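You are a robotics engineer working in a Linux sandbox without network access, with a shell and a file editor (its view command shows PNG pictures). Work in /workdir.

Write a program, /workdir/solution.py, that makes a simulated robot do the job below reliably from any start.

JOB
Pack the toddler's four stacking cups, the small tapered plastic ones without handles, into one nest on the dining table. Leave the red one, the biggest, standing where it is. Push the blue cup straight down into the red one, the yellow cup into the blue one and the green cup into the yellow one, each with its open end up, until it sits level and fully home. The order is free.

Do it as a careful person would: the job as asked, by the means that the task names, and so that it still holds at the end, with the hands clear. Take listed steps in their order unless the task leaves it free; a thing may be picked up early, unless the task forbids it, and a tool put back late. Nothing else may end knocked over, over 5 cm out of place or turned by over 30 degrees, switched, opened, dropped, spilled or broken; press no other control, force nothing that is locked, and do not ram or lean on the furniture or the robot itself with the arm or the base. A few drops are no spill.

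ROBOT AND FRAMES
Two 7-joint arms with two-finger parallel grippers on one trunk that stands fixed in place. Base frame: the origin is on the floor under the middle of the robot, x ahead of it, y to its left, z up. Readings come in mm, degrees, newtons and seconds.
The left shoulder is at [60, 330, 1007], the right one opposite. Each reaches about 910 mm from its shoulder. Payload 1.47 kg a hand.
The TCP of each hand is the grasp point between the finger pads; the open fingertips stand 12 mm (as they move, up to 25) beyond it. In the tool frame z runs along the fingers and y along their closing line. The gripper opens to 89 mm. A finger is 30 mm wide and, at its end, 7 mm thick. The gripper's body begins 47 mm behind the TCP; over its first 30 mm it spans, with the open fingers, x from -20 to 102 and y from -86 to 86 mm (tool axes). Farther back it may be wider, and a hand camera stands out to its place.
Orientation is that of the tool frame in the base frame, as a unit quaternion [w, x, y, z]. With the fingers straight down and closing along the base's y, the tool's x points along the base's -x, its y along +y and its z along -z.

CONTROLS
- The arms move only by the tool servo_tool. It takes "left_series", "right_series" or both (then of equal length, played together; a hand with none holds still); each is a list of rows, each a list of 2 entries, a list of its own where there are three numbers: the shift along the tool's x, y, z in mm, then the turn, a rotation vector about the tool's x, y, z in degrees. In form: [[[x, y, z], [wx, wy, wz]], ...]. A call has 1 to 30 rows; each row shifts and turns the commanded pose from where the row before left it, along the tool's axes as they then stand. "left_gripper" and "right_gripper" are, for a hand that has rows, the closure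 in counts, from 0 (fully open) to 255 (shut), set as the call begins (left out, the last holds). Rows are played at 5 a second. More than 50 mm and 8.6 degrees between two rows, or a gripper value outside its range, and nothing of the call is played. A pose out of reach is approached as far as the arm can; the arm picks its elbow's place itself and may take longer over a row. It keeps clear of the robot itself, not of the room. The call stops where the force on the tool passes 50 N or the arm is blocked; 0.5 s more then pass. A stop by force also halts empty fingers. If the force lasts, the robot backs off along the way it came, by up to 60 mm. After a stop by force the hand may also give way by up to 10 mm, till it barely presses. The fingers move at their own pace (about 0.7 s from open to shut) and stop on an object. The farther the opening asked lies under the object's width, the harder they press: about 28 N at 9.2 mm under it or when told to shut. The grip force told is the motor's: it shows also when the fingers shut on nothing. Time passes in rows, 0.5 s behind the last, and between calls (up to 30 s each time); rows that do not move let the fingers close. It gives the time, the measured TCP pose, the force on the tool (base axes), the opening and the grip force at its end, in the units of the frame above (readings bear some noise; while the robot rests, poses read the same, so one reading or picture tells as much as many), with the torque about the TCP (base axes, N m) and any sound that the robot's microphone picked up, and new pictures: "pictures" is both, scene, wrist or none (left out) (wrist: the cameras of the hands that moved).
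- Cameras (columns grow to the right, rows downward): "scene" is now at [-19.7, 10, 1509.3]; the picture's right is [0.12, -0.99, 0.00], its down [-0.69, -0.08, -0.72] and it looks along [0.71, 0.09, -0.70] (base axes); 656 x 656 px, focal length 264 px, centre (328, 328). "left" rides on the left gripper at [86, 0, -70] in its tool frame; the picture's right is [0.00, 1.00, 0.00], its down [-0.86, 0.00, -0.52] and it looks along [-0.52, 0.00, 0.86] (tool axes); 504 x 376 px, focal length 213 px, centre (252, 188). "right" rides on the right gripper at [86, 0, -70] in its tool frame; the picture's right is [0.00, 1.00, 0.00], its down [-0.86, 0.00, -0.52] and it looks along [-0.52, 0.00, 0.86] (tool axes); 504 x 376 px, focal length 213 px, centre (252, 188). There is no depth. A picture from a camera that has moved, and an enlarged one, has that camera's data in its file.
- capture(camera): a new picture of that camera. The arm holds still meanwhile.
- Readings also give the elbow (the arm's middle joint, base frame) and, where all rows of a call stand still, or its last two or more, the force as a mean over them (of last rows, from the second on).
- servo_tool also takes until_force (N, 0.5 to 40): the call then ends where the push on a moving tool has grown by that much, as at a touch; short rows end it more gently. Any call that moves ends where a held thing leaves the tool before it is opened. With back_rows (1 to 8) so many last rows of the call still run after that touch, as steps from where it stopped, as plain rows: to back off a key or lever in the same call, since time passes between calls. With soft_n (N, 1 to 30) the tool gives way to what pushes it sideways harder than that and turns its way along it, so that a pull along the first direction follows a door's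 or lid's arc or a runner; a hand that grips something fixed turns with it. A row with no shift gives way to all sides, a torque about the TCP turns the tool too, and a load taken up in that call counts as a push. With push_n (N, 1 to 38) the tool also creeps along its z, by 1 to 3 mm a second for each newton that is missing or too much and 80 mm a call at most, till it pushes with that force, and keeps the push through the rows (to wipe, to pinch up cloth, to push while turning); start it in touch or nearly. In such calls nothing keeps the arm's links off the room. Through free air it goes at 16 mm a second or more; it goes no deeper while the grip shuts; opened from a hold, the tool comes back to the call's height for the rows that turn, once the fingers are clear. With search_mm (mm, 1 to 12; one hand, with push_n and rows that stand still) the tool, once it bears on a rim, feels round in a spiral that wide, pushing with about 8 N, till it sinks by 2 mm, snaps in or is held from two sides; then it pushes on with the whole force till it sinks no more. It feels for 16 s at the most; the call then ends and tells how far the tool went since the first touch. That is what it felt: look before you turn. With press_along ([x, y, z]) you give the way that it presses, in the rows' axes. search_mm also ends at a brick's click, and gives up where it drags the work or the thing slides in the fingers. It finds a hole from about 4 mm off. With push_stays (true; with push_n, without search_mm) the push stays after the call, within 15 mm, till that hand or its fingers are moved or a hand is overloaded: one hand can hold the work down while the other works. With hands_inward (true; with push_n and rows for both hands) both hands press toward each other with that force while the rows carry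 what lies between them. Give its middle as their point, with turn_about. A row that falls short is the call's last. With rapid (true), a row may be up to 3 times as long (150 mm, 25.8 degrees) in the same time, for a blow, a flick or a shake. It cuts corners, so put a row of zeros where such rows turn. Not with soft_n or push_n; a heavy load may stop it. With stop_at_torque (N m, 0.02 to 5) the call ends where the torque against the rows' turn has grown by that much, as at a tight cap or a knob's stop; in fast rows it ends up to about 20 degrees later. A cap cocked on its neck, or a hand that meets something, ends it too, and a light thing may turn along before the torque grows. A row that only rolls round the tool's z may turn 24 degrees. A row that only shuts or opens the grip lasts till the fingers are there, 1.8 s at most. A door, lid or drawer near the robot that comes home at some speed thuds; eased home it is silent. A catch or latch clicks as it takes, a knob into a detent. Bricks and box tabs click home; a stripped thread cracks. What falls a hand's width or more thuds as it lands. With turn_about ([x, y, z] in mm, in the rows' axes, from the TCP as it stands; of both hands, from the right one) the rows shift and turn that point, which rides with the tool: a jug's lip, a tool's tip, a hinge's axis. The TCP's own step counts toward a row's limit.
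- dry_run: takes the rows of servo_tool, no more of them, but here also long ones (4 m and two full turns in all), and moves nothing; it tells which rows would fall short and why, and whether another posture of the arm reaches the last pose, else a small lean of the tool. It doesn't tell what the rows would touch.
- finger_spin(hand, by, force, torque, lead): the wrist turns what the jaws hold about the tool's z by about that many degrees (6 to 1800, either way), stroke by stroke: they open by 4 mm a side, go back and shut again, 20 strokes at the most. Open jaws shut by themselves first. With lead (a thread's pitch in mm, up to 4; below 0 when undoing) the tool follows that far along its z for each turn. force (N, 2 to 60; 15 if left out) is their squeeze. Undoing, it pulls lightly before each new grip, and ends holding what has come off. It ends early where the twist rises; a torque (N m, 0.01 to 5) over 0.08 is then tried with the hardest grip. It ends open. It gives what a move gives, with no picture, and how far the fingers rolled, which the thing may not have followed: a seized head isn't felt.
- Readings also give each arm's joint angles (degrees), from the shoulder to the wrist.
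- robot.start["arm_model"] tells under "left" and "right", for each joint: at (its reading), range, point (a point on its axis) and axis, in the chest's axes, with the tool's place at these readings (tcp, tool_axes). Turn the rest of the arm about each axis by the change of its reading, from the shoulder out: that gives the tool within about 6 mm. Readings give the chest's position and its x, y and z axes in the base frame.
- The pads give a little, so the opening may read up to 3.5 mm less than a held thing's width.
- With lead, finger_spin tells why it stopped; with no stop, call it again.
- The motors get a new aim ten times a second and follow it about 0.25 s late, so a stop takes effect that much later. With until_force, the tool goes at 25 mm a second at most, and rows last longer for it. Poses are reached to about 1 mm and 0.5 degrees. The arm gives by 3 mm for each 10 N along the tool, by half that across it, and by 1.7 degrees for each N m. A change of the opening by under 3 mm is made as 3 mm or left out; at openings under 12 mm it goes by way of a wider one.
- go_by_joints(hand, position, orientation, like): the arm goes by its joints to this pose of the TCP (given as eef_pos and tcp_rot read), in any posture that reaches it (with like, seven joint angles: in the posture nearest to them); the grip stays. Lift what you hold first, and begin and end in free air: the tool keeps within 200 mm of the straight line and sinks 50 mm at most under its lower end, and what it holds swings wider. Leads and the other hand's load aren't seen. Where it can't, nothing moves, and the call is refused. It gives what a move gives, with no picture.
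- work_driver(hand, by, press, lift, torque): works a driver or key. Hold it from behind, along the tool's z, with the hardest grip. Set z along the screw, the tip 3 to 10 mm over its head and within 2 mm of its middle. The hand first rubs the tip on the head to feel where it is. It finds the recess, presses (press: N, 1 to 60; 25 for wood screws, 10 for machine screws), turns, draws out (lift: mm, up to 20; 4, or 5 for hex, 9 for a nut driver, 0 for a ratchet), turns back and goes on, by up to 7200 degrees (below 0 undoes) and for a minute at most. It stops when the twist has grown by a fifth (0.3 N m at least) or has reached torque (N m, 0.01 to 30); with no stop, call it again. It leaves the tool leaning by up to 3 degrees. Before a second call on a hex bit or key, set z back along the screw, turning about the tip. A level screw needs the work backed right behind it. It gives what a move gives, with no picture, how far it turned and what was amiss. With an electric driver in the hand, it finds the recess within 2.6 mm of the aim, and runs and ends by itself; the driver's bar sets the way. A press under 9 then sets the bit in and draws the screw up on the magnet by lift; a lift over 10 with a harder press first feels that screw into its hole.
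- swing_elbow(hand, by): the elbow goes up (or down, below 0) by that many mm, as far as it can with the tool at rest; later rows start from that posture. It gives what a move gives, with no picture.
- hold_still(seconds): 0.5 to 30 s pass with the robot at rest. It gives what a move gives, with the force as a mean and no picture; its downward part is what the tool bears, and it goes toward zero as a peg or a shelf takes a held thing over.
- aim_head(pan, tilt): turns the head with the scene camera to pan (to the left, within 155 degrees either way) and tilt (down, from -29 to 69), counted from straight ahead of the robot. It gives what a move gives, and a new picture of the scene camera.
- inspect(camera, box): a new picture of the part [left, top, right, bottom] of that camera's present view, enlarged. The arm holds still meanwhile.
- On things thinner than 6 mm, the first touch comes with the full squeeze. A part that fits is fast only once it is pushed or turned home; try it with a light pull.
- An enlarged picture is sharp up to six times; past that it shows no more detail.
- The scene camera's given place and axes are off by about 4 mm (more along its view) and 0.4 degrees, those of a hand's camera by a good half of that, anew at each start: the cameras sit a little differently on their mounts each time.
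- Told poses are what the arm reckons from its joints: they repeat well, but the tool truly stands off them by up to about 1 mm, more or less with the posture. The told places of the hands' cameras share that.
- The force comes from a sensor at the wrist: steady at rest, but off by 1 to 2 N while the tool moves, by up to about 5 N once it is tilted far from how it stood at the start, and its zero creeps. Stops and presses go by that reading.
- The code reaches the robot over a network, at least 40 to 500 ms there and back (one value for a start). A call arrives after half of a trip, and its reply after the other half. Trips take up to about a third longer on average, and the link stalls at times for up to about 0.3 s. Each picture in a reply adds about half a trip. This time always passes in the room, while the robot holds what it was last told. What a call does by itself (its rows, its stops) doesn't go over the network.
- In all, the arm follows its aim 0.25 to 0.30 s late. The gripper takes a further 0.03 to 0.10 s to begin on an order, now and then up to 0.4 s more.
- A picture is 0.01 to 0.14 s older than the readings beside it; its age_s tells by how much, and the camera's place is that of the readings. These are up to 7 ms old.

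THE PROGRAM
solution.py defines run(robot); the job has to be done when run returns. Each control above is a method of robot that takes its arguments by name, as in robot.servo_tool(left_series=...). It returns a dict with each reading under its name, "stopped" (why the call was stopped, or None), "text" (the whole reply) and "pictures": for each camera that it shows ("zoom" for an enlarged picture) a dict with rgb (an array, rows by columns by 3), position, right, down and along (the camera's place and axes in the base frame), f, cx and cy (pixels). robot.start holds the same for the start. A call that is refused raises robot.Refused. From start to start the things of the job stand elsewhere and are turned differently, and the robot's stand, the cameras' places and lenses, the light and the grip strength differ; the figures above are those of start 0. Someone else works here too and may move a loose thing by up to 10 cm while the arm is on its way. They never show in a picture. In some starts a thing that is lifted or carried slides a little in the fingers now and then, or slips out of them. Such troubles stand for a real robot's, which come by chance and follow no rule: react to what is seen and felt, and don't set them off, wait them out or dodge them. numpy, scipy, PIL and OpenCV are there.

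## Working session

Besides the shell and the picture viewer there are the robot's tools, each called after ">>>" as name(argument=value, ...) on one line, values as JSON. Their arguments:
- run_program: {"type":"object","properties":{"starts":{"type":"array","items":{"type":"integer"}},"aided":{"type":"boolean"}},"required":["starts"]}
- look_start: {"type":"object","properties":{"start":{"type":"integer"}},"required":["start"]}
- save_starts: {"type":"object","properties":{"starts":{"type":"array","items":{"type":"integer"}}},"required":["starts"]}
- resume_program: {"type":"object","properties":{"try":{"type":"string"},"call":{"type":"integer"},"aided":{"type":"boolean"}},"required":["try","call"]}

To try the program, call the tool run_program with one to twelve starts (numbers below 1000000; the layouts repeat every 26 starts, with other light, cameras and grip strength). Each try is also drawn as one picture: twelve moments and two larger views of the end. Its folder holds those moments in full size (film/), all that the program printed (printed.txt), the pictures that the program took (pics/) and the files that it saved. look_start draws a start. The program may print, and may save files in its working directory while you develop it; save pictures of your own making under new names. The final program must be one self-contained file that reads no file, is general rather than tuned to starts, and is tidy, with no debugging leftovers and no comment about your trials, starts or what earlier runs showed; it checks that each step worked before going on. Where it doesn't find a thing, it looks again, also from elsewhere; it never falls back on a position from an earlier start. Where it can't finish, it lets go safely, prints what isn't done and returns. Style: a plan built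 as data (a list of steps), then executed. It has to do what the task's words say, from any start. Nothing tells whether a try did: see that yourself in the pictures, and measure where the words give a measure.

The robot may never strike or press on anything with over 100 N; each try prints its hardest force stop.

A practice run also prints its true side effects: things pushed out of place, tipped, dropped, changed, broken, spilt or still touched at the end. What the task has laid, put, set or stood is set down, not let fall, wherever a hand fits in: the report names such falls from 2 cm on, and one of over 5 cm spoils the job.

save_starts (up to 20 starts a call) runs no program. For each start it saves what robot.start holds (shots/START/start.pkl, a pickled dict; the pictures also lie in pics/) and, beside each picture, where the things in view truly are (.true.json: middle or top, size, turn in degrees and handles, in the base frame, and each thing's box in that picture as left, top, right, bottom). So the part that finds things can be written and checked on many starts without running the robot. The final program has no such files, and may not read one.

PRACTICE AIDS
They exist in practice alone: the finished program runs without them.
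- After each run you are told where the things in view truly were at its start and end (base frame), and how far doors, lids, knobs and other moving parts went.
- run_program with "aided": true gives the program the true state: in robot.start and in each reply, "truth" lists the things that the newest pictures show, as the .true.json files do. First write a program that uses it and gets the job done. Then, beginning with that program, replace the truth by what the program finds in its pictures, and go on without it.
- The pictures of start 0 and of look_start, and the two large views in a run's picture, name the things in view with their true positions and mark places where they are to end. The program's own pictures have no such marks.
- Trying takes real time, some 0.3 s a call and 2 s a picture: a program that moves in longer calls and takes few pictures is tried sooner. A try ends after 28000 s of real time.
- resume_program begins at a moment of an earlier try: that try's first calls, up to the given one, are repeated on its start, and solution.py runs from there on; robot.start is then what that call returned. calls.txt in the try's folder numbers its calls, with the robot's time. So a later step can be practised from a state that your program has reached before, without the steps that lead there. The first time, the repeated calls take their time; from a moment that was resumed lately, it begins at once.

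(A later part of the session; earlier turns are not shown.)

```bash
cd /workdir; cat > dev/lib0.py <<'E'
import numpy as np, cv2, pickle
from scipy.spatial.transform import Rotation as Rot
SH={'left':np.array([60.,330,1007]),'right':np.array([60.,-330,1007])}
def q2R(q): return Rot.from_quat([q[1],q[2],q[3],q[0]]).as_matrix()
def R2q(R):
    x,y,z,w=Rot.from_matrix(R).as_quat(); return [float(w),float(x),float(y),float(z)]
def lean(heading,tilt):
    h=np.array([np.cos(heading),np.sin(heading),0]); t=np.radians(tilt); up=np.array([0,0,1.])
    z=np.sin(t)*h-np.cos(t)*up; x=np.cos(t)*h+np.sin(t)*up
    return np.column_stack([x,np.cross(z,x),z])
def head_to(hand,p): d=np.asarray(p)-SH[hand]; return np.arctan2(d[1],d[0])
class B:
    def __init__(s,robot): s.r=robot; s.last=robot.start
    def pose(s,h): return np.array(s.last[h+'_eef_pos'],float),q2R(s.last[h+'_tcp_rot'])
    def rows(s,h,p,R,step=40,ang=8):
        p0,R0=s.pose(h); R=R0 if R is None else R
        rv=Rot.from_matrix(R0.T@R).as_rotvec()
        n=int(max(1,np.ceil(np.linalg.norm(p-p0)/step),np.ceil(np.degrees(np.linalg.norm(rv))/ang)))
        out=[];Rc=R0
        for i in range(n):
            out.append([(Rc.T@(p-p0)/n).tolist(),np.degrees(rv/n).tolist()]); Rc=Rc@Rot.from_rotvec(rv/n).as_matrix()
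        return out
    def move(s,h,p,R=None,grip=None,step=40,hold=0,**kw):
        rows=s.rows(h,np.array(p,float),R,step)+[[[0,0,0],[0,0,0]]]*hold
        for k in range(0,len(rows),30):
            a={h+'_series':rows[k:k+30]}
            if grip is not None: a[h+'_gripper']=int(grip)
            s.last=s.r.servo_tool(**a,**kw)
            if s.last['stopped']: break
        s.show(h,p); return s.last
    def joints(s,h,p,R,**kw):
        s.last=s.r.go_by_joints(hand=h,position=[float(v) for v in p],orientation=R2q(R),**kw); s.show(h,p); return s.last
    def show(s,h,p=None):
        l=s.last
        print(h,'t',l['time_s'],'aim',None if p is None else np.round(p,1),'at',l[h+'_eef_pos'],'F',l[h+'_ft_force'],'T',l[h+'_torque'],'w',l[h+'_grip_width'],'gf',l[h+'_grasp_force'],'J',l[h+'_joint angles'],'stop',l['stopped'])
        extra=[x for x in l['text'].split('\n') if not x.startswith(('left_','right_','time_s','chest','head'))]
        if extra: print('    ',extra)
def project(pic,P):
    d=np.asarray(P,float)-pic['position']
    z=d@pic['along']
    return np.stack([pic['cx']+pic['f']*(d@pic['right'])/z,pic['cy']+pic['f']*(d@pic['down'])/z],-1)
def truth(rep):
    out={}
    tr=rep['truth']
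    for t in tr:
        k={92:'red',82:'blue',72:'yellow',62:'green'}.get(int(round(t['size'][0])))
        out[k]=t
    return out
E
cat > dev/e1.py <<'E'
def run(robot):
    b=B(robot)
    print(robot.start['truth'])
    T=truth(robot.start)
    c=np.array(T['blue']['centre'])
    sc=robot.start['pictures']['scene']
    for k in ('blue','red'):
        u=project(sc,T[k]['centre']); r=robot.inspect(camera='scene',box=[int(u[0]-35),int(u[1]-35),int(u[0]+35),int(u[1]+35)])
    print(r.keys()); print({k:v for k,v in r['pictures']['zoom'].items() if k!='rgb'}, r['pictures']['zoom']['rgb'].shape)
    h='right'; hd=head_to(h,c)
    R=lean(hd,31)
    cam=np.array([c[0],c[1],1000.])
    p=cam-R@np.array([86,0,-70.])
    print(robot.dry_run(**{h+'_series':b.rows(h,p,R)[:30]})['text'])
    b.joints(h,p+[0,0,80],R)
    b.move(h,p,R,pictures='both')
    r=robot.inspect(camera=h,box=[252-70,188-70,252+70,188+70])
    R=lean(hd,80); 
    p=c+np.array([0,0,70])-130*np.array([np.cos(hd),np.sin(hd),0])
    b.move(h,p+[0,0,60],R)
    b.move(h,p,R,pictures='both')
    pic=b.last['pictures'][h]
    u=project(pic,c); r=robot.inspect(camera=h,box=[int(u[0]-60),int(u[1]-60),int(u[0]+60),int(u[1]+60)])
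    for g in (40,80,120,160,200,230,255):
        b.move(h,p,R,grip=g,hold=3)
    b.move(h,p,R,pictures='both')
E
cat dev/lib0.py dev/e1.py > solution.py
```

```text
(no output)
```

>>> run_program(starts=[0], aided=true)

```text
start 0: the program ran to its end; ended at 27 s after 17 calls; force stops 0; side effects: none; picture: runs/002_start0/film.png
truly, at the start (base frame, mm): stacking cup middle [603.0, -15.0, 775.0], turned -28.0 degrees; stacking cup middle [784.0, -85.0, 778.0], turned -2.0 degrees; stacking cup middle [886.0, 173.0, 772.0], turned 150.0 degrees; stacking cup middle [734.0, 30.0, 769.0], turned -2.0 degrees
truly, at the end (base frame, mm): stacking cup middle [603.0, -15.0, 775.0], turned -28.0 degrees; stacking cup middle [784.0, -85.0, 778.0], turned -2.0 degrees; stacking cup middle [886.0, 173.0, 772.0], turned 150.0 degrees; stacking cup middle [734.0, 30.0, 769.0], turned -2.0 degrees
7 aim [490.6 -80.2 905. ] at [491.4, -79.8, 906.5] F [-1.0, -0.9, -2.6] T [0.23, -0.34, 0.01] w 88.7 gf 0.0 J [9.1, 35.2, 21.9, 153.4, -0.5, -86.1, -12.7] stop None
     ["right joints allow a turn about the tool's z of: [290.0, -290.0]"]
right t 12.1 aim [490.6 -80.2 845. ] at [490.2, -80.0, 843.5] F [-0.9, -0.5, -2.6] T [0.21, -0.34, -0.01] w 88.7 gf 0.1 J [11.8, 50.7, 18.2, 146.5, -3.7, -94.5, -15.4] stop None
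     ["right joints allow a turn about the tool's z of: [280.0, -280.0]"]
right t 14.9 aim [490.6 -80.2 845. ] at [491.2, -80.2, 845.4] F [-0.9, -0.8, -2.8] T [0.24, -0.36, 0.02] w 74.8 gf 0.1 J [11.5, 50.4, 18.3, 146.6, -4.0, -94.4, -15.0] stop None
     ["right joints allow a turn about the tool's z of: [280.0, -280.0]"]
right t 16.6 aim [490.6 -80.2 845. ] at [489.9, -80.5, 845.2] F [-0.8, -0.5, -2.8] T [0.23, -0.36, -0.02] w 60.9 gf 0.0 J [11.6, 49.7, 18.4, 147.1, -3.5, -93.7, -15.1] stop None
     ["right joints allow a turn about the tool's z of: [280.0, -280.0]"]
right t 18.4 aim [490.6 -80.2 845. ] at [490.9, -80.3, 845.3] F [-1.0, -0.7, -2.6] T [0.22, -0.34, 0.0] w 46.8 gf 0.1 J [11.7, 50.2, 18.2, 146.7, -3.7, -94.1, -15.3] stop None
     ["right joints allow a turn about the tool's z of: [280.0, -280.0]"]
right t 20.1 aim [490.6 -80.2 845. ] at [490.9, -80.4, 845.3] F [-0.9, -0.7, -2.7] T [0.23, -0.34, 0.0] w 32.8 gf 0.1 J [11.6, 50.4, 18.3, 146.6, -4.0, -94.4, -15.0] stop None
     ["right joints allow a turn about the tool's z of: [280.0, -170.0]"]
right t 21.9 aim [490.6 -80.2 845. ] at [490.1, -80.6, 844.0] F [-0.9, -0.7, -2.5] T [0.22, -0.31, 0.01] w 18.9 gf 0.0 J [11.5, 50.6, 17.9, 146.6, -4.8, -94.4, -15.0] stop None
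     ["right joints allow a turn about the tool's z of: [280.0, -280.0]"]
right t 23.7 aim [490.6 -80.2 845. ] at [490.4, -80.1, 845.5] F [-1.0, -0.4, -2.7] T [0.22, -0.34, -0.05] w 8.0 gf 0.0 J [11.8, 50.1, 18.3, 146.8, -3.6, -94.2, -15.3] stop None
     ["right joints allow a turn about the tool's z of: [280.0, -280.0]"]
right t 25.6 aim [490.6 -80.2 845. ] at [490.5, -80.1, 845.5] F [-0.9, -0.3, -2.6] T [0.22, -0.34, -0.05] w 0.0 gf 22.6 J [11.8, 50.1, 18.3, 146.8, -3.6, -94.2, -15.3] stop None
     ["right joints allow a turn about the tool's z of: [280.0, -280.0]"]
right t 26.8 aim [490.6 -80.2 845. ] at [490.7, -80.0, 844.6] F [-0.8, -0.4, -2.6] T [0.22, -0.33, -0.03] w 0.0 gf 22.5 J [11.8, 50.4, 18.2, 146.6, -3.7, -94.3, -15.3] stop None
     ["right joints allow a turn about the tool's z of: [280.0, -280.0]"]
```

```bash
cd /workdir; ls -R runs/002_start0; head -c 3500 runs/002_start0/printed.txt; cat runs/002_start0/calls.txt | cut -c1-200
```

```text
runs/002_start0:
calls.txt
film
film.png
pics
printed.txt
solution.py

runs/002_start0/film:
00_0s.png
01_6s.png
02_6s.png
03_12s.png
04_12s.png
05_18s.png
06_18s.png
07_24s.png
08_24s.png
09_27s.png
10_27s.png
11_27s.png

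runs/002_start0/pics:
000_left.json
000_left.png
000_right.json
000_right.png
000_scene.json
000_scene.png
001_zoom.json
001_zoom.png
002_zoom.json
002_zoom.png
005_right.json
005_right.png
005_scene.json
005_scene.png
006_zoom.json
006_zoom.png
008_right.json
008_right.png
008_scene.json
008_scene.png
009_zoom.json
009_zoom.png
019_right.json
019_right.png
019_scene.json
019_scene.png
[{'name': 'stacking cup', 'centre': [603.0, -15.0, 775.0], 'size': [82.0, 82.0, 50.0], 'yaw': -28.0, 'tilt': 0, 'foot_top_z': [750.0, 800.0]}, {'name': 'stacking cup', 'centre': [784.0, -85.0, 778.0], 'size': [92.0, 92.0, 56.0], 'yaw': -2.0, 'tilt': 0, 'foot_top_z': [750.0, 806.0]}, {'name': 'stacking cup', 'centre': [886.0, 173.0, 772.0], 'size': [72.0, 72.0, 44.0], 'yaw': 150.0, 'tilt': 0, 'foot_top_z': [750.0, 794.0]}, {'name': 'stacking cup', 'centre': [734.0, 30.0, 769.0], 'size': [62.0, 62.0, 38.0], 'yaw': -2.0, 'tilt': 0, 'foot_top_z': [750.0, 788.0]}]
dict_keys(['stopped', 'text', '9.37 times; it has an f, cx and cy of its own', 'truth', 'pictures'])
{'position': array([ -19.7,    9.9, 1509.3]), 'right': array([ 0.1205, -0.9927,  0.    ]), 'down': array([-0.6924, -0.084 , -0.7166]), 'along': array([ 0.7114,  0.0863, -0.6974]), 'f': 2474.4, 'cx': -103.1, 'cy': 393.6, 'age_s': 0.088} (656, 656, 3)
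every row is in reach
right t 4.8 aim [570.4 -33.9 975.7] at [571.1, -34.0, 975.6] F [-0.9, -0.7, -1.1] T [0.14, -0.2, 0.01] w 88.7 gf 0.0 J [104.8, 24.8, -79.3, 118.9, 47.5, 31.4, -32.8] stop None
right t 6.3 aim [570.4 -33.9 895.7] at [569.1, -34.1, 895.5] F [-0.7, -0.6, -1.2] T [0.12, -0.16, 0.01] w 88.7 gf 0.2 J [91.5, 28.2, -61.6, 121.6, 61.8, 22.2, -44.3] stop None
     ["right joints allow a turn about the tool's z of: [220.0, -220.0]"]
right t 10.7 aim [490.6 -80.2 905. ] at [491.4, -79.8, 906.5] F [-1.0, -0.9, -2.6] T [0.23, -0.34, 0.01] w 88.7 gf 0.0 J [9.1, 35.2, 21.9, 153.4, -0.5, -86.1, -12.7] stop None
     ["right joints allow a turn about the tool's z of: [290.0, -290.0]"]
right t 12.1 aim [490.6 -80.2 845. ] at [490.2, -80.0, 843.5] F [-0.9, -0.5, -2.6] T [0.21, -0.34, -0.01] w 88.7 gf 0.1 J [11.8, 50.7, 18.2, 146.5, -3.7, -94.5, -15.4] stop None
     ["right joints allow a turn about the tool's z of: [280.0, -280.0]"]
right t 14.9 aim [490.6 -80.2 845. ] at [491.2, -80.2, 845.4] F [-0.9, -0.8, -2.8] T [0.24, -0.36, 0.02] w 74.8 gf 0.1 J [11.5, 50.4, 18.3, 146.6, -4.0, -94.4, -15.0] stop None
     ["right joints allow a turn about the tool's z of: [280.0, -280.0]"]
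right t 16.6 aim [490.6 -80.2 845. ] at [489.9, -80.5, 845.2] F [-0.8, -0.5, -2.8] T [0.23, -0.36, -0.02] w 60.9 gf 0.0 J [11.6, 49.7, 18.4, 147.1, -3.5, -93.7, -15.1] stop None
     ["right joints allow a turn about the tool's z of: [280.0, -280.0]"]
right t 18.4 aim [490.6 -80.2 845. ] at [490.9, -80.3, 845.3] F [-1.0, -0.7, -2.6] T [0.22, -0.34, 0.0] w 46.8 gf 0.1 J [11.7, 50.2, 18.2, 146.7, -3.7, -94.1, -15.3] stop None
     ["right joints allow a turn about the tool's z of: [280.0, -280.0]"]
right t 20.1 aim [490.6 -80.2 845. ] at [490.9, -80.4, 845.3] F [-0.9, -0.7, -2.7] T [0.23, -0.34, 0.0] w 32.8 gf 0.1 J [11.6, 50.4, 18.3, 146.6, -4.0, -94.4, -15.0] stop None
     ["right joints allow a turn about the tool's z of: [280.0, -170.0]"]
right t 21.9 aim [490.6 -80.2 845. ] at [490.1, -80.6, 844.0] F [-0.9, -0.7, -2.5] T [0.22, -0.31, 0.01] w 18.9 gf 0.0 J [11.5, 50.6, 17.9, 146.6, -4.8, -94.4, -15.0] stop None
     ["right joints allow a turn about the tool's z of: [280.0, -280.0]"]
right t 23.7 aim [490.6 -80.2 845. ] at [490.4, -80.1, 845.5] F [-1.0, -0.4, -2.7] T [0.22, -0.34, -0.05] w 8.0 gf 0.0 J [11.8, 50.1, 18.3, 146.8, -3.6, -94.2, -15.3] stop None
     ["right joints allow a turn about the tool's z of: [280.0, -280.0]"]
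right t 25.6 aim [490.6 -80.2 845. ] at [490.5, -80.1, 845.5] F [-0.9, -0.3, -2.6] T [0.22, -0.34, -0.05] w 0.0 gf 22.6 J [11.8,1 0.2 s inspect
2 0.8 s inspect
3 1.5 s dry_run
4 4.8 s go_by_joints
5 6.3 s servo_tool
6 7.1 s inspect
7 10.7 s servo_tool
8 12.1 s servo_tool
9 12.9 s inspect
10 14.9 s servo_tool
11 16.6 s servo_tool
12 18.4 s servo_tool
13 20.1 s servo_tool
14 21.9 s servo_tool
15 23.7 s servo_tool
16 25.6 s servo_tool
17 26.8 s servo_tool
```

View /workdir/runs/002_start0/film.png

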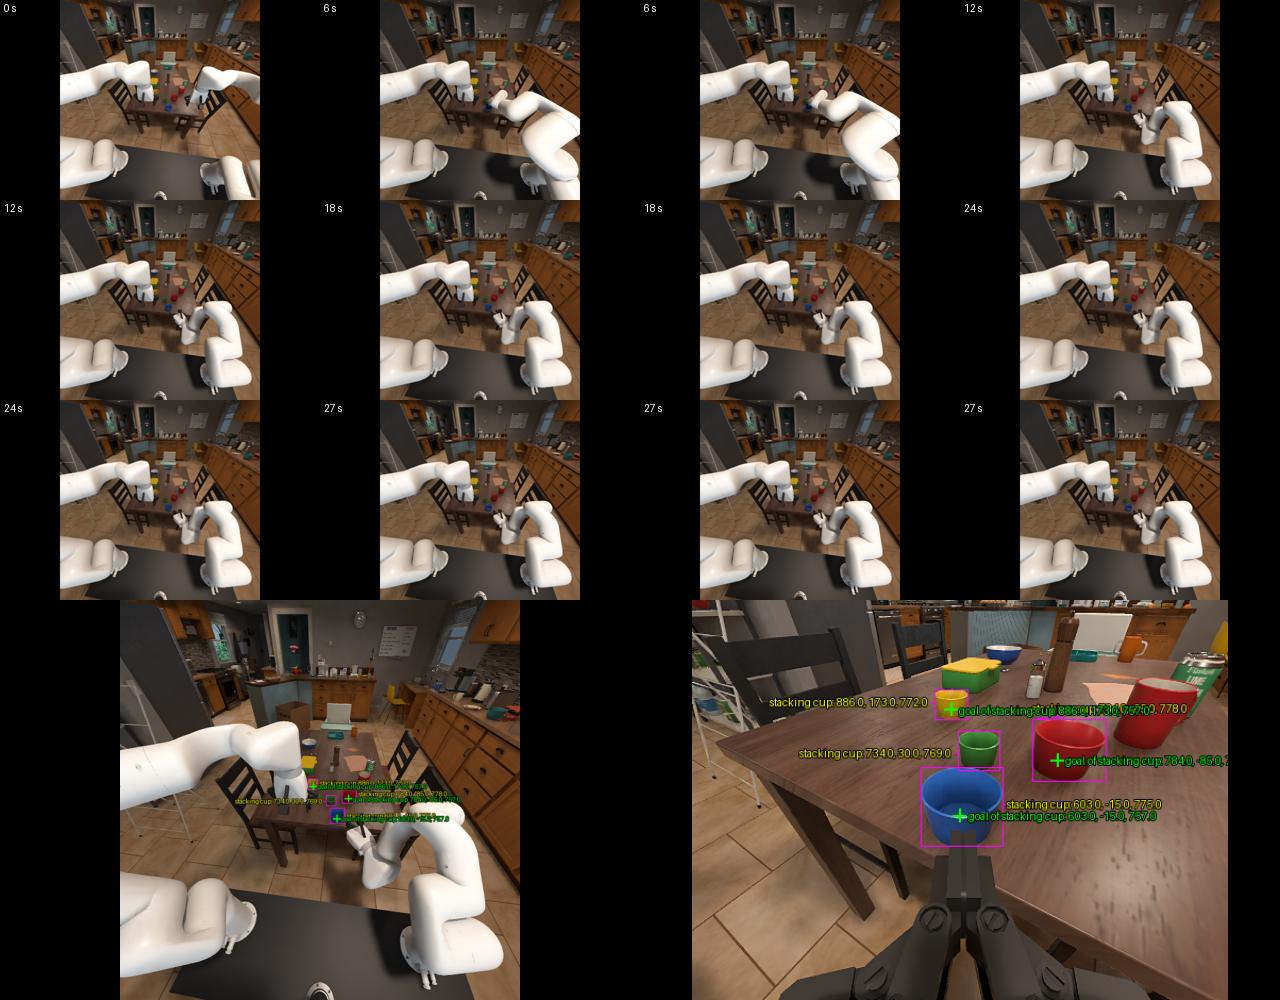

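```bash
cd /workdir; python3 -c "
import cv2,numpy as np
ims=[cv2.imread(f'runs/002_start0/pics/{n}_zoom.png') for n in ('001','002','006','009')]
print([i.shape for i in ims])
ims=[cv2.resize(i,(656,656),interpolation=cv2.INTER_CUBIC) for i in ims]
cv2.imwrite('dev/v.png',np.vstack([np.hstack(ims[:2]),np.hstack(ims[2:])]))
ims=[cv2.imread(f'runs/002_start0/pics/{n}_right.png') for n in ('005','008')]
cv2.imwrite('dev/v2.png',cv2.resize(np.hstack(ims),None,fx=1.7,fy=1.7))
"; cat runs/002_start0/pics/006_zoom.json runs/002_start0/pics/009_zoom.json
```

```text
[(656, 656, 3), (656, 656, 3), (376, 504, 3), (376, 504, 3)]
{"position": [601.1, -16.0, 1000.8], "right": [0.5036, -0.864, 0.0], "down": [-0.864, -0.5035, 0.0003], "along": [-0.0002, -0.0001, -1.0], "f": 571.5, "cx": 252.0, "cy": 188.0, "age_s": 0.093}{"position": [442.4, -107.9, 941.0], "right": [0.5015, -0.8652, 0.0031], "down": [-0.5684, -0.3322, -0.7528], "along": [0.6523, 0.3757, -0.6584], "f": 666.7, "cx": 255.1, "cy": 181.7, "age_s": 0.082}
```

View /workdir/dev/v.png

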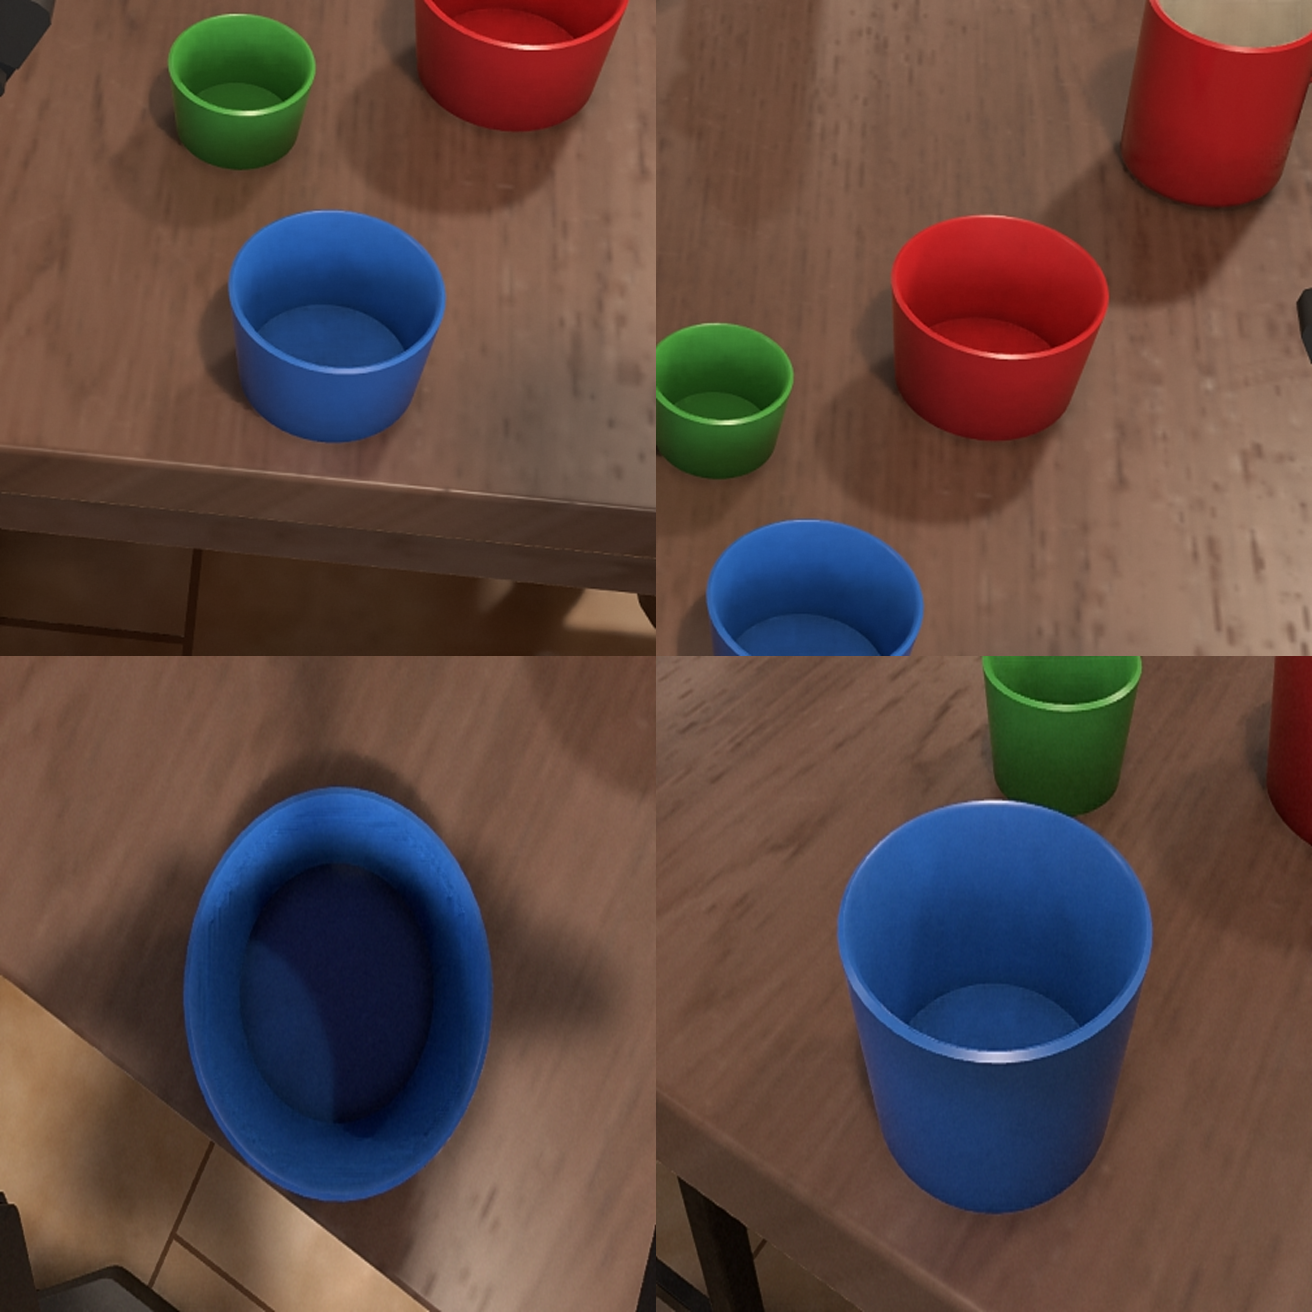

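View /workdir/dev/v2.png

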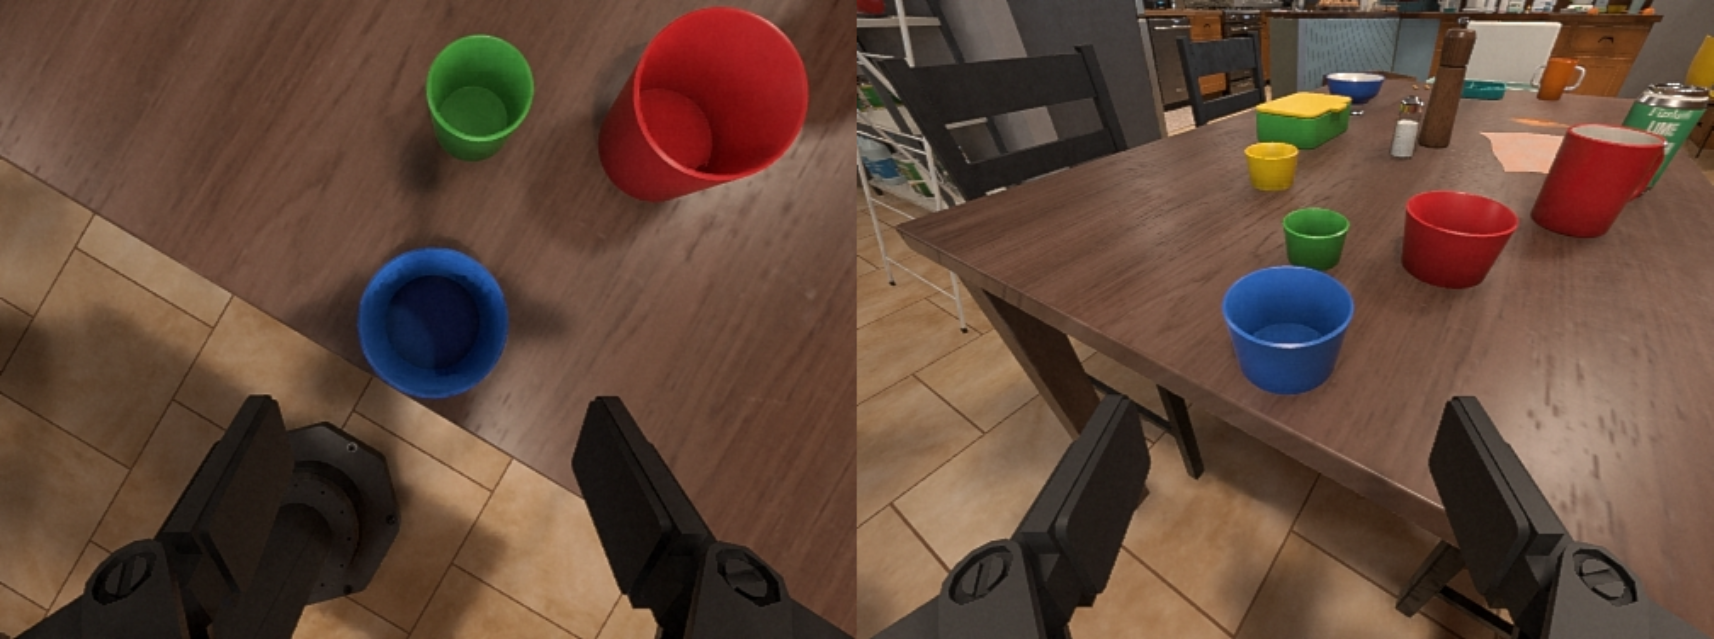

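```bash
cd /workdir; cat >> dev/lib0.py <<'E'
def tipd(w): return 12+np.sqrt(55**2-(35.465-(88.7-w)/2)**2)-42.04
def counts(w): return int(np.clip(round((88.7-w)/0.349),0,255))
def tr(robot,b,names=('red','blue','yellow','green')):
    r=robot.capture(camera='scene'); T=truth(r)
    for k in names:
        if k in T: print('    TRUE',k,T[k]['centre'],'tilt',T[k]['tilt'],T[k]['foot_top_z'])
    return T
E
cat > dev/e2.py <<'E'
def run(robot):
    b=B(robot)
    T=truth(robot.start)
    h='right'
    c=np.array(T['blue']['centre']); c[2]=800
    r=np.array(T['red']['centre']); r[2]=806
    tilt=20
    R=lean(head_to(h,c),tilt)
    off=np.array([-3,0,tipd(82)-10])
    p=c-R@off
    b.joints(h,p+[0,0,120],R)
    b.move(h,p+[0,0,40],R)
    b.move(h,p,R,step=10,until_force=6)
    b.move(h,p,R,grip=counts(78),hold=4,pictures='wrist')
    b.move(h,p+[0,0,90],R,pictures='wrist'); tr(robot,b,['blue'])
    R=lean(head_to(h,r),tilt); p=r-R@off
    b.move(h,p+[0,0,80],R,pictures='wrist'); tr(robot,b,['blue'])
    b.move(h,p+[0,0,40],R,step=10)
    for z in (30,25,20,17,14,11,8):
        b.move(h,p+[0,0,z],R,step=3,hold=2,until_force=5)
        if b.last['stopped']: break
    tr(robot,b,['blue','red'])
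    robot.capture(camera=h)
    p,_=b.pose(h)
    b.move(h,p+[0,0,2],R)
    b.move(h,p+[0,0,2],R,grip=0,hold=4,pictures='wrist')
    tr(robot,b,['blue','red'])
    b.move(h,p+[0,0,60],R,pictures='wrist')
    b.move(h,p+[0,0,60],R,grip=255,hold=5)
    p=r-R@np.array([-15,0,tipd(0)])
    b.move(h,p+[0,0,-10],R,step=10)
    b.move(h,p+[0,0,-60],R,step=3,until_force=3)
    for i in range(14):
        p,_=b.pose(h)
        b.move(h,p+[0,0,-1.5],R,hold=3)
        if b.last['stopped'] or b.last[h+'_ft_force'][2]>38: break
    tr(robot,b,['blue','red'])
    b.move(h,p+[0,0,100],R,pictures='wrist')
    tr(robot,b,['blue','red'])
E
cat dev/lib0.py dev/e2.py > solution.py
```

```text
(no output)
```

>>> run_program(starts=[0], aided=true)

```text
start 0: the program ran to its end; ended at 74 s after 42 calls; force stops 0; side effects: none; picture: runs/003_start0/film.png
truly, at the start (base frame, mm): stacking cup middle [603.0, -15.0, 775.0], turned -28.0 degrees; stacking cup middle [784.0, -85.0, 778.0], turned -2.0 degrees; stacking cup middle [886.0, 173.0, 772.0], turned 150.0 degrees; stacking cup middle [734.0, 30.0, 769.0], turned -2.0 degrees
truly, at the end (base frame, mm): stacking cup middle [784.0, -85.0, 784.0], turned -37.0 degrees; stacking cup middle [784.0, -85.0, 778.0], turned -2.0 degrees; stacking cup middle [886.0, 173.0, 772.0], turned 150.0 degrees; stacking cup middle [734.0, 30.0, 769.0], turned -2.0 degrees; mug middle [962.0, -204.0, 798.0], turned -50.0 degrees; salt shaker middle [1100.0, 50.0, 794.0], turned -90.0 degrees; empty seltzer can middle [1100.0, -250.0, 811.0], turned -90.0 degrees; pepper mill middle [1200.0, 20.0, 840.0], turned -90.0 degrees
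's z of: [200.0, -180.0]"]
right t 57.7 aim [791.6 -82.5 788.9] at [791.6, -82.5, 790.4] F [-2.1, -0.8, 8.9] T [0.05, 0.03, 0.01] w 0.0 gf 22.5 J [31.5, 63.8, -23.6, 58.1, 29.3, 42.6, -13.1] stop None
     ["right joints allow a turn about the tool's z of: [200.0, -180.0]"]
right t 59.5 aim [791.6 -82.5 788.9] at [791.7, -82.3, 790.4] F [-3.6, -1.3, 11.3] T [0.05, 0.09, 0.01] w 0.0 gf 22.5 J [31.6, 64.0, -23.8, 57.9, 29.0, 42.8, -12.8] stop None
     ["right joints allow a turn about the tool's z of: [200.0, -180.0]"]
right t 61.4 aim [791.7 -82.3 788.9] at [792.0, -82.2, 790.4] F [-3.9, -1.6, 12.4] T [0.07, 0.11, 0.02] w 0.0 gf 22.3 J [31.6, 64.1, -23.8, 57.7, 29.0, 42.8, -12.8] stop None
     ["right joints allow a turn about the tool's z of: [200.0, -180.0]"]
right t 63.1 aim [792.  -82.2 788.9] at [792.3, -82.1, 790.3] F [-2.6, -1.4, 14.0] T [0.04, 0.07, 0.09] w 0.0 gf 21.8 J [31.5, 64.3, -23.9, 57.2, 28.9, 43.3, -12.3] stop None
     ["right joints allow a turn about the tool's z of: [200.0, -180.0]"]
right t 65.0 aim [792.3 -82.1 788.8] at [792.3, -81.8, 790.3] F [-4.0, -1.4, 15.2] T [0.04, 0.13, -0.03] w 0.0 gf 22.3 J [31.7, 64.3, -24.0, 57.4, 28.7, 43.0, -12.6] stop None
     ["right joints allow a turn about the tool's z of: [200.0, -180.0]"]
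right t 66.7 aim [792.3 -81.8 788.8] at [792.7, -82.0, 790.3] F [-4.8, -2.4, 17.6] T [0.0, 0.16, 0.07] w 0.0 gf 22.3 J [31.3, 64.4, -23.7, 56.9, 29.0, 43.3, -12.4] stop None
     ["right joints allow a turn about the tool's z of: [200.0, -180.0]"]
right t 68.5 aim [792.7 -82.  788.8] at [793.1, -81.9, 790.4] F [-5.5, -2.2, 18.4] T [-0.02, 0.16, 0.02] w 0.0 gf 22.0 J [31.4, 64.3, -23.6, 57.4, 29.1, 42.7, -12.6] stop None
     ["right joints allow a turn about the tool's z of: [200.0, -180.0]"]
right t 70.3 aim [793.1 -81.9 788.9] at [793.3, -81.6, 790.4] F [-5.0, -2.0, 20.2] T [-0.02, 0.19, -0.01] w 0.0 gf 22.2 J [31.5, 64.5, -23.9, 57.0, 28.8, 42.9, -12.3] stop None
     ["right joints allow a turn about the tool's z of: [200.0, -180.0]"]
    TRUE blue [788.0, -83.0, 783.0] tilt 0 [758.0, 808.0]
    TRUE red [788.0, -83.0, 778.0] tilt 0 [750.0, 806.0]
right t 72.6 aim [793.1 -81.9 890.4] at [791.1, -82.6, 870.2] F [0.1, -0.2, -0.6] T [0.04, -0.02, 0.02] w 0.0 gf 18.6 J [31.0, 58.3, -24.6, 54.2, 25.7, 52.5, -10.7] stop None
     ["right joints allow a turn about the tool's z of: [190.0, -180.0]"]
    TRUE blue [784.0, -85.0, 784.0] tilt 0 [759.0, 808.0]
    TRUE red [784.0, -85.0, 778.0] tilt 0 [750.0, 806.0]
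```

```bash
cd /workdir; d=$(ls -d runs/* | tail -1); echo $d; grep -v "joints allow a turn about the tool's z of: \[[-0-9., ]*\]\"\]$" $d/printed.txt | cut -c1-260; ls $d/pics | grep png
```

```text
runs/003_start0
right t 3.4 aim [604.1 -14.4 925.4] at [604.8, -14.6, 925.0] F [-0.5, -0.5, -0.7] T [0.1, -0.1, 0.02] w 88.7 gf 0.0 J [59.1, 23.2, -32.4, 104.5, 20.4, 37.0, -13.6] stop None
right t 4.9 aim [604.1 -14.4 845.4] at [603.7, -15.0, 845.5] F [-0.4, -0.7, -1.2] T [0.12, -0.1, 0.02] w 88.7 gf 0.2 J [55.3, 30.0, -26.7, 108.2, 26.2, 26.5, -17.6] stop None
right t 7.6 aim [604.1 -14.4 805.4] at [604.6, -13.6, 805.2] F [-0.4, -0.2, -1.3] T [0.07, -0.12, 0.0] w 88.7 gf 0.2 J [52.4, 34.4, -22.8, 108.1, 29.3, 21.8, -20.0] stop None
right t 9.5 aim [604.1 -14.4 805.4] at [603.9, -14.3, 806.0] F [-0.2, -0.1, -0.7] T [0.06, -0.06, 0.01] w 79.6 gf 27.8 J [51.5, 34.0, -22.0, 108.1, 29.7, 22.4, -21.1] stop None
right t 11.3 aim [604.1 -14.4 895.4] at [603.1, -13.6, 894.3] F [0.0, 0.1, -1.3] T [0.03, -0.04, 0.0] w 79.6 gf 27.4 J [57.9, 25.5, -30.4, 106.4, 22.3, 32.8, -15.1] stop None
    TRUE blue [602.0, -15.0, 864.0] tilt 0 [839.0, 889.0]
right t 14.3 aim [785.2 -84.6 891.4] at [785.9, -85.8, 892.4] F [0.0, -0.5, -1.5] T [0.07, -0.05, 0.03] w 79.6 gf 26.6 J [33.0, 54.7, -26.8, 58.1, 26.5, 52.1, -11.1] stop None
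    TRUE blue [784.0, -86.0, 862.0] tilt 0 [837.0, 887.0]
right t 17.1 aim [785.2 -84.6 851.4] at [784.5, -84.1, 851.4] F [-0.1, -0.1, -1.4] T [0.03, -0.07, 0.02] w 79.6 gf 26.6 J [34.3, 57.3, -27.8, 61.1, 30.5, 47.4, -13.4] stop None
right t 19.3 aim [785.2 -84.6 841.4] at [785.4, -85.1, 841.6] F [-0.2, -0.6, -1.4] T [0.1, -0.07, 0.05] w 79.6 gf 27.7 J [33.9, 58.0, -27.2, 61.2, 30.6, 46.5, -14.2] stop None
right t 21.0 aim [785.2 -84.6 836.4] at [785.3, -84.0, 836.3] F [0.1, -0.5, -1.3] T [0.09, -0.04, 0.04] w 79.6 gf 27.2 J [34.2, 58.6, -27.5, 61.0, 30.4, 46.1, -13.3] stop None
right t 22.8 aim [785.2 -84.6 831.4] at [785.4, -84.6, 831.4] F [-0.5, -0.5, -1.2] T [0.1, -0.13, 0.03] w 79.6 gf 26.9 J [34.1, 58.9, -27.2, 61.3, 30.5, 45.5, -13.6] stop None
right t 24.6 aim [785.2 -84.6 828.4] at [785.6, -84.7, 827.8] F [0.2, -0.5, -1.7] T [0.09, -0.04, 0.02] w 79.6 gf 27.2 J [33.6, 59.2, -26.7, 61.1, 30.8, 45.5, -14.1] stop None
right t 26.2 aim [785.2 -84.6 825.4] at [785.4, -84.5, 825.6] F [0.0, -0.4, -1.3] T [0.07, -0.05, 0.03] w 79.6 gf 27.4 J [33.9, 59.5, -26.9, 61.0, 30.5, 45.5, -13.8] stop None
right t 27.9 aim [785.2 -84.6 822.4] at [785.3, -84.2, 825.1] F [-0.3, -0.1, 1.7] T [0.05, -0.06, 0.02] w 79.6 gf 27.2 J [33.9, 59.4, -26.9, 61.3, 30.5, 45.1, -13.9] stop None
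right t 29.6 aim [785.2 -84.6 819.4] at [785.2, -84.5, 825.3] F [-0.4, -0.6, -0.3] T [0.04, -0.07, 0.02] w 79.6 gf 27.5 J [34.0, 59.0, -26.6, 62.1, 30.6, 44.2, -14.1] stop stopped in row 3 (right hand): the force on the tool changed by as much as was asked; th
     ["right joints allow a turn about the tool's z of: [200.0, -190.0]", "stopped in row 3 (right hand): the force on the tool changed by as much as was asked; the commanded pose now lies on the row's line, as far along as the tool got"]
    TRUE blue [784.0, -85.0, 794.0] tilt 0 [769.0, 820.0]
    TRUE red [784.0, -85.0, 778.0] tilt 0 [750.0, 806.0]
right t 32.4 aim [785.2 -84.5 827.3] at [785.2, -84.4, 827.3] F [-0.3, -0.4, -1.6] T [0.07, -0.11, 0.02] w 79.6 gf 26.7 J [33.7, 59.2, -26.6, 61.2, 30.4, 45.4, -13.8] stop None
right t 34.4 aim [785.2 -84.5 827.3] at [785.0, -84.8, 826.8] F [-0.2, -0.7, -1.3] T [0.12, -0.09, 0.04] w 88.7 gf 0.2 J [33.9, 58.8, -26.6, 62.2, 30.6, 44.4, -14.1] stop None
    TRUE blue [784.0, -85.0, 784.0] tilt 0 [759.0, 808.0]
    TRUE red [784.0, -85.0, 778.0] tilt 0 [750.0, 806.0]
right t 36.9 aim [785.2 -84.5 885.3] at [785.6, -84.7, 885.7] F [-0.1, -0.3, -1.0] T [0.05, -0.05, 0.01] w 88.7 gf 0.2 J [33.8, 55.2, -27.9, 58.8, 27.8, 51.3, -11.9] stop None
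right t 39.2 aim [785.2 -84.5 885.3] at [785.5, -83.8, 885.1] F [-0.6, -0.5, -1.1] T [0.08, -0.14, 0.03] w 0.0 gf 18.6 J [33.4, 55.4, -27.6, 58.2, 28.1, 51.8, -11.5] stop None
right t 41.6 aim [789.5 -83.1 823.9] at [789.9, -83.0, 823.9] F [-0.2, -0.3, -1.1] T [0.06, -0.09, 0.01] w 0.0 gf 18.8 J [32.7, 60.3, -25.5, 59.3, 28.8, 45.2, -12.8] stop None
right t 45.2 aim [789.5 -83.1 773.9] at [789.7, -82.8, 790.5] F [-0.3, -0.4, -0.2] T [0.08, -0.06, 0.03] w 0.0 gf 22.2 J [32.0, 63.3, -24.0, 59.0, 29.3, 42.4, -13.2] stop stopped in row 14 (right hand): the force on the tool changed by as much as was asked; th
     ["right joints allow a turn about the tool's z of: [200.0, -180.0]", "stopped in row 14 (right hand): the force on the tool changed by as much as was asked; the commanded pose now lies on the row's line, as far along as the tool got"]
right t 47.0 aim [789.7 -82.8 789. ] at [790.2, -83.0, 790.5] F [-0.5, -0.8, 1.7] T [0.08, -0.02, 0.04] w 0.0 gf 19.3 J [31.8, 63.3, -23.8, 59.2, 29.6, 42.1, -13.0] stop None
right t 48.7 aim [790.2 -83.  789. ] at [790.8, -82.4, 790.6] F [-0.8, -0.3, 2.2] T [0.06, -0.03, 0.01] w 0.0 gf 21.7 J [31.7, 63.8, -23.9, 58.1, 29.0, 43.1, -13.2] stop None
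right t 50.5 aim [790.8 -82.4 789.1] at [790.7, -82.7, 790.6] F [-0.3, -0.8, 3.7] T [0.05, -0.07, 0.02] w 0.0 gf 22.2 J [31.8, 63.3, -23.7, 59.2, 29.5, 42.0, -13.3] stop None
right t 52.4 aim [790.7 -82.7 789.1] at [790.8, -82.4, 790.5] F [-1.6, -1.0, 5.4] T [0.06, -0.04, 0.02] w 0.0 gf 21.7 J [31.9, 63.7, -24.1, 58.5, 29.0, 42.6, -12.7] stop None
right t 54.1 aim [790.8 -82.4 789. ] at [791.0, -82.4, 790.5] F [-2.4, -1.2, 6.6] T [0.03, 0.0, 0.01] w 0.0 gf 22.1 J [31.9, 63.8, -24.0, 58.3, 29.0, 42.6, -12.7] stop None
right t 56.0 aim [791.  -82.4 789. ] at [791.6, -82.5, 790.4] F [-1.1, -1.2, 7.9] T [0.04, -0.03, 0.02] w 0.0 gf 22.4 J [31.5, 63.8, -23.7, 58.2, 29.3, 42.6, -13.0] stop None
right t 57.7 aim [791.6 -82.5 788.9] at [791.6, -82.5, 790.4] F [-2.1, -0.8, 8.9] T [0.05, 0.03, 0.01] w 0.0 gf 22.5 J [31.5, 63.8, -23.6, 58.1, 29.3, 42.6, -13.1] stop None
right t 59.5 aim [791.6 -82.5 788.9] at [791.7, -82.3, 790.4] F [-3.6, -1.3, 11.3] T [0.05, 0.09, 0.01] w 0.0 gf 22.5 J [31.6, 64.0, -23.8, 57.9, 29.0, 42.8, -12.8] stop None
right t 61.4 aim [791.7 -82.3 788.9] at [792.0, -82.2, 790.4] F [-3.9, -1.6, 12.4] T [0.07, 0.11, 0.02] w 0.0 gf 22.3 J [31.6, 64.1, -23.8, 57.7, 29.0, 42.8, -12.8] stop None
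right t 63.1 aim [792.  -82.2 788.9] at [792.3, -82.1, 790.3] F [-2.6, -1.4, 14.0] T [0.04, 0.07, 0.09] w 0.0 gf 21.8 J [31.5, 64.3, -23.9, 57.2, 28.9, 43.3, -12.3] stop None
right t 65.0 aim [792.3 -82.1 788.8] at [792.3, -81.8, 790.3] F [-4.0, -1.4, 15.2] T [0.04, 0.13, -0.03] w 0.0 gf 22.3 J [31.7, 64.3, -24.0, 57.4, 28.7, 43.0, -12.6] stop None
right t 66.7 aim [792.3 -81.8 788.8] at [792.7, -82.0, 790.3] F [-4.8, -2.4, 17.6] T [0.0, 0.16, 0.07] w 0.0 gf 22.3 J [31.3, 64.4, -23.7, 56.9, 29.0, 43.3, -12.4] stop None
right t 68.5 aim [792.7 -82.  788.8] at [793.1, -81.9, 790.4] F [-5.5, -2.2, 18.4] T [-0.02, 0.16, 0.02] w 0.0 gf 22.0 J [31.4, 64.3, -23.6, 57.4, 29.1, 42.7, -12.6] stop None
right t 70.3 aim [793.1 -81.9 788.9] at [793.3, -81.6, 790.4] F [-5.0, -2.0, 20.2] T [-0.02, 0.19, -0.01] w 0.0 gf 22.2 J [31.5, 64.5, -23.9, 57.0, 28.8, 42.9, -12.3] stop None
    TRUE blue [788.0, -83.0, 783.0] tilt 0 [758.0, 808.0]
    TRUE red [788.0, -83.0, 778.0] tilt 0 [750.0, 806.0]
right t 72.6 aim [793.1 -81.9 890.4] at [791.1, -82.6, 870.2] F [0.1, -0.2, -0.6] T [0.04, -0.02, 0.02] w 0.0 gf 18.6 J [31.0, 58.3, -24.6, 54.2, 25.7, 52.5, -10.7] stop None
    TRUE blue [784.0, -85.0, 784.0] tilt 0 [759.0, 808.0]
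    TRUE red [784.0, -85.0, 778.0] tilt 0 [750.0, 806.0]
000_left.png
000_right.png
000_scene.png
005_right.png
006_right.png
007_scene.png
008_right.png
009_scene.png
020_scene.png
021_right.png
023_right.png
024_scene.png
025_right.png
049_scene.png
050_right.png
051_scene.png
```

```bash
cd /workdir; cat runs/003_start0/calls.txt | sed -n 15,26p; python3 - <<'E'
s=open('dev/lib0.py').read()
s=s.replace("def __init__(s,robot): s.r=robot; s.last=robot.start","def __init__(s,robot): s.r=robot; s.last=robot.start; s.cmd={h:s.pose(h) for h in SH}")
s=s.replace("p0,R0=s.pose(h); R=R0 if R is None else R","p0,R0=s.cmd[h]; R=R0 if R is None else R")
s=s.replace("""            if s.last['stopped']: break
""","""            if s.last['stopped']: break
        s.cmd[h]=s.pose(h) if s.last['stopped'] else (np.array(p,float),s.cmd[h][1] if R is None else R)
""")
s=s.replace("orientation=R2q(R),**kw); s.show","orientation=R2q(R),**kw); s.cmd[h]=(np.array(p,float),R); s.show")
s=s.replace("('left_','right_','time_s','chest','head')","('left_','right_','time_s','chest','head','right joints allow','left joints allow')")
open('dev/lib0.py','w').write(s)
E
cat > dev/e3.py <<'E'
def run(robot):
    b=B(robot)
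    h='right'
    r=np.array([784,-85,806.])
    R=lean(head_to(h,r),20)
    p=r-R@np.array([-15,0,tipd(0)])
    b.move(h,p+[0,0,-10],R,step=10,grip=255)
    b.move(h,p+[0,0,-60],R,step=3,until_force=3)
    for i in range(14):
        p,_=b.cmd[h]
        b.move(h,p+[0,0,-1.5],R,hold=3)
        if b.last['stopped'] or b.last[h+'_ft_force'][2]>43: break
    tr(robot,b,['blue','red'])
    for i in range(8):
        p,_=b.cmd[h]
        b.move(h,p+[0,0,2.5],R,hold=3)
    b.move(h,p+[0,0,100],R,pictures='wrist')
    tr(robot,b,['blue','red'])
E
cat dev/lib0.py dev/e3.py > solution.py
```

```text
15 27.9 s servo_tool
16 29.6 s servo_tool
17 30.1 s capture
18 30.8 s capture
19 32.4 s servo_tool
20 34.4 s servo_tool
21 35.1 s capture
22 36.9 s servo_tool
23 39.2 s servo_tool
24 41.6 s servo_tool
25 45.2 s servo_tool
26 47.0 s servo_tool
```

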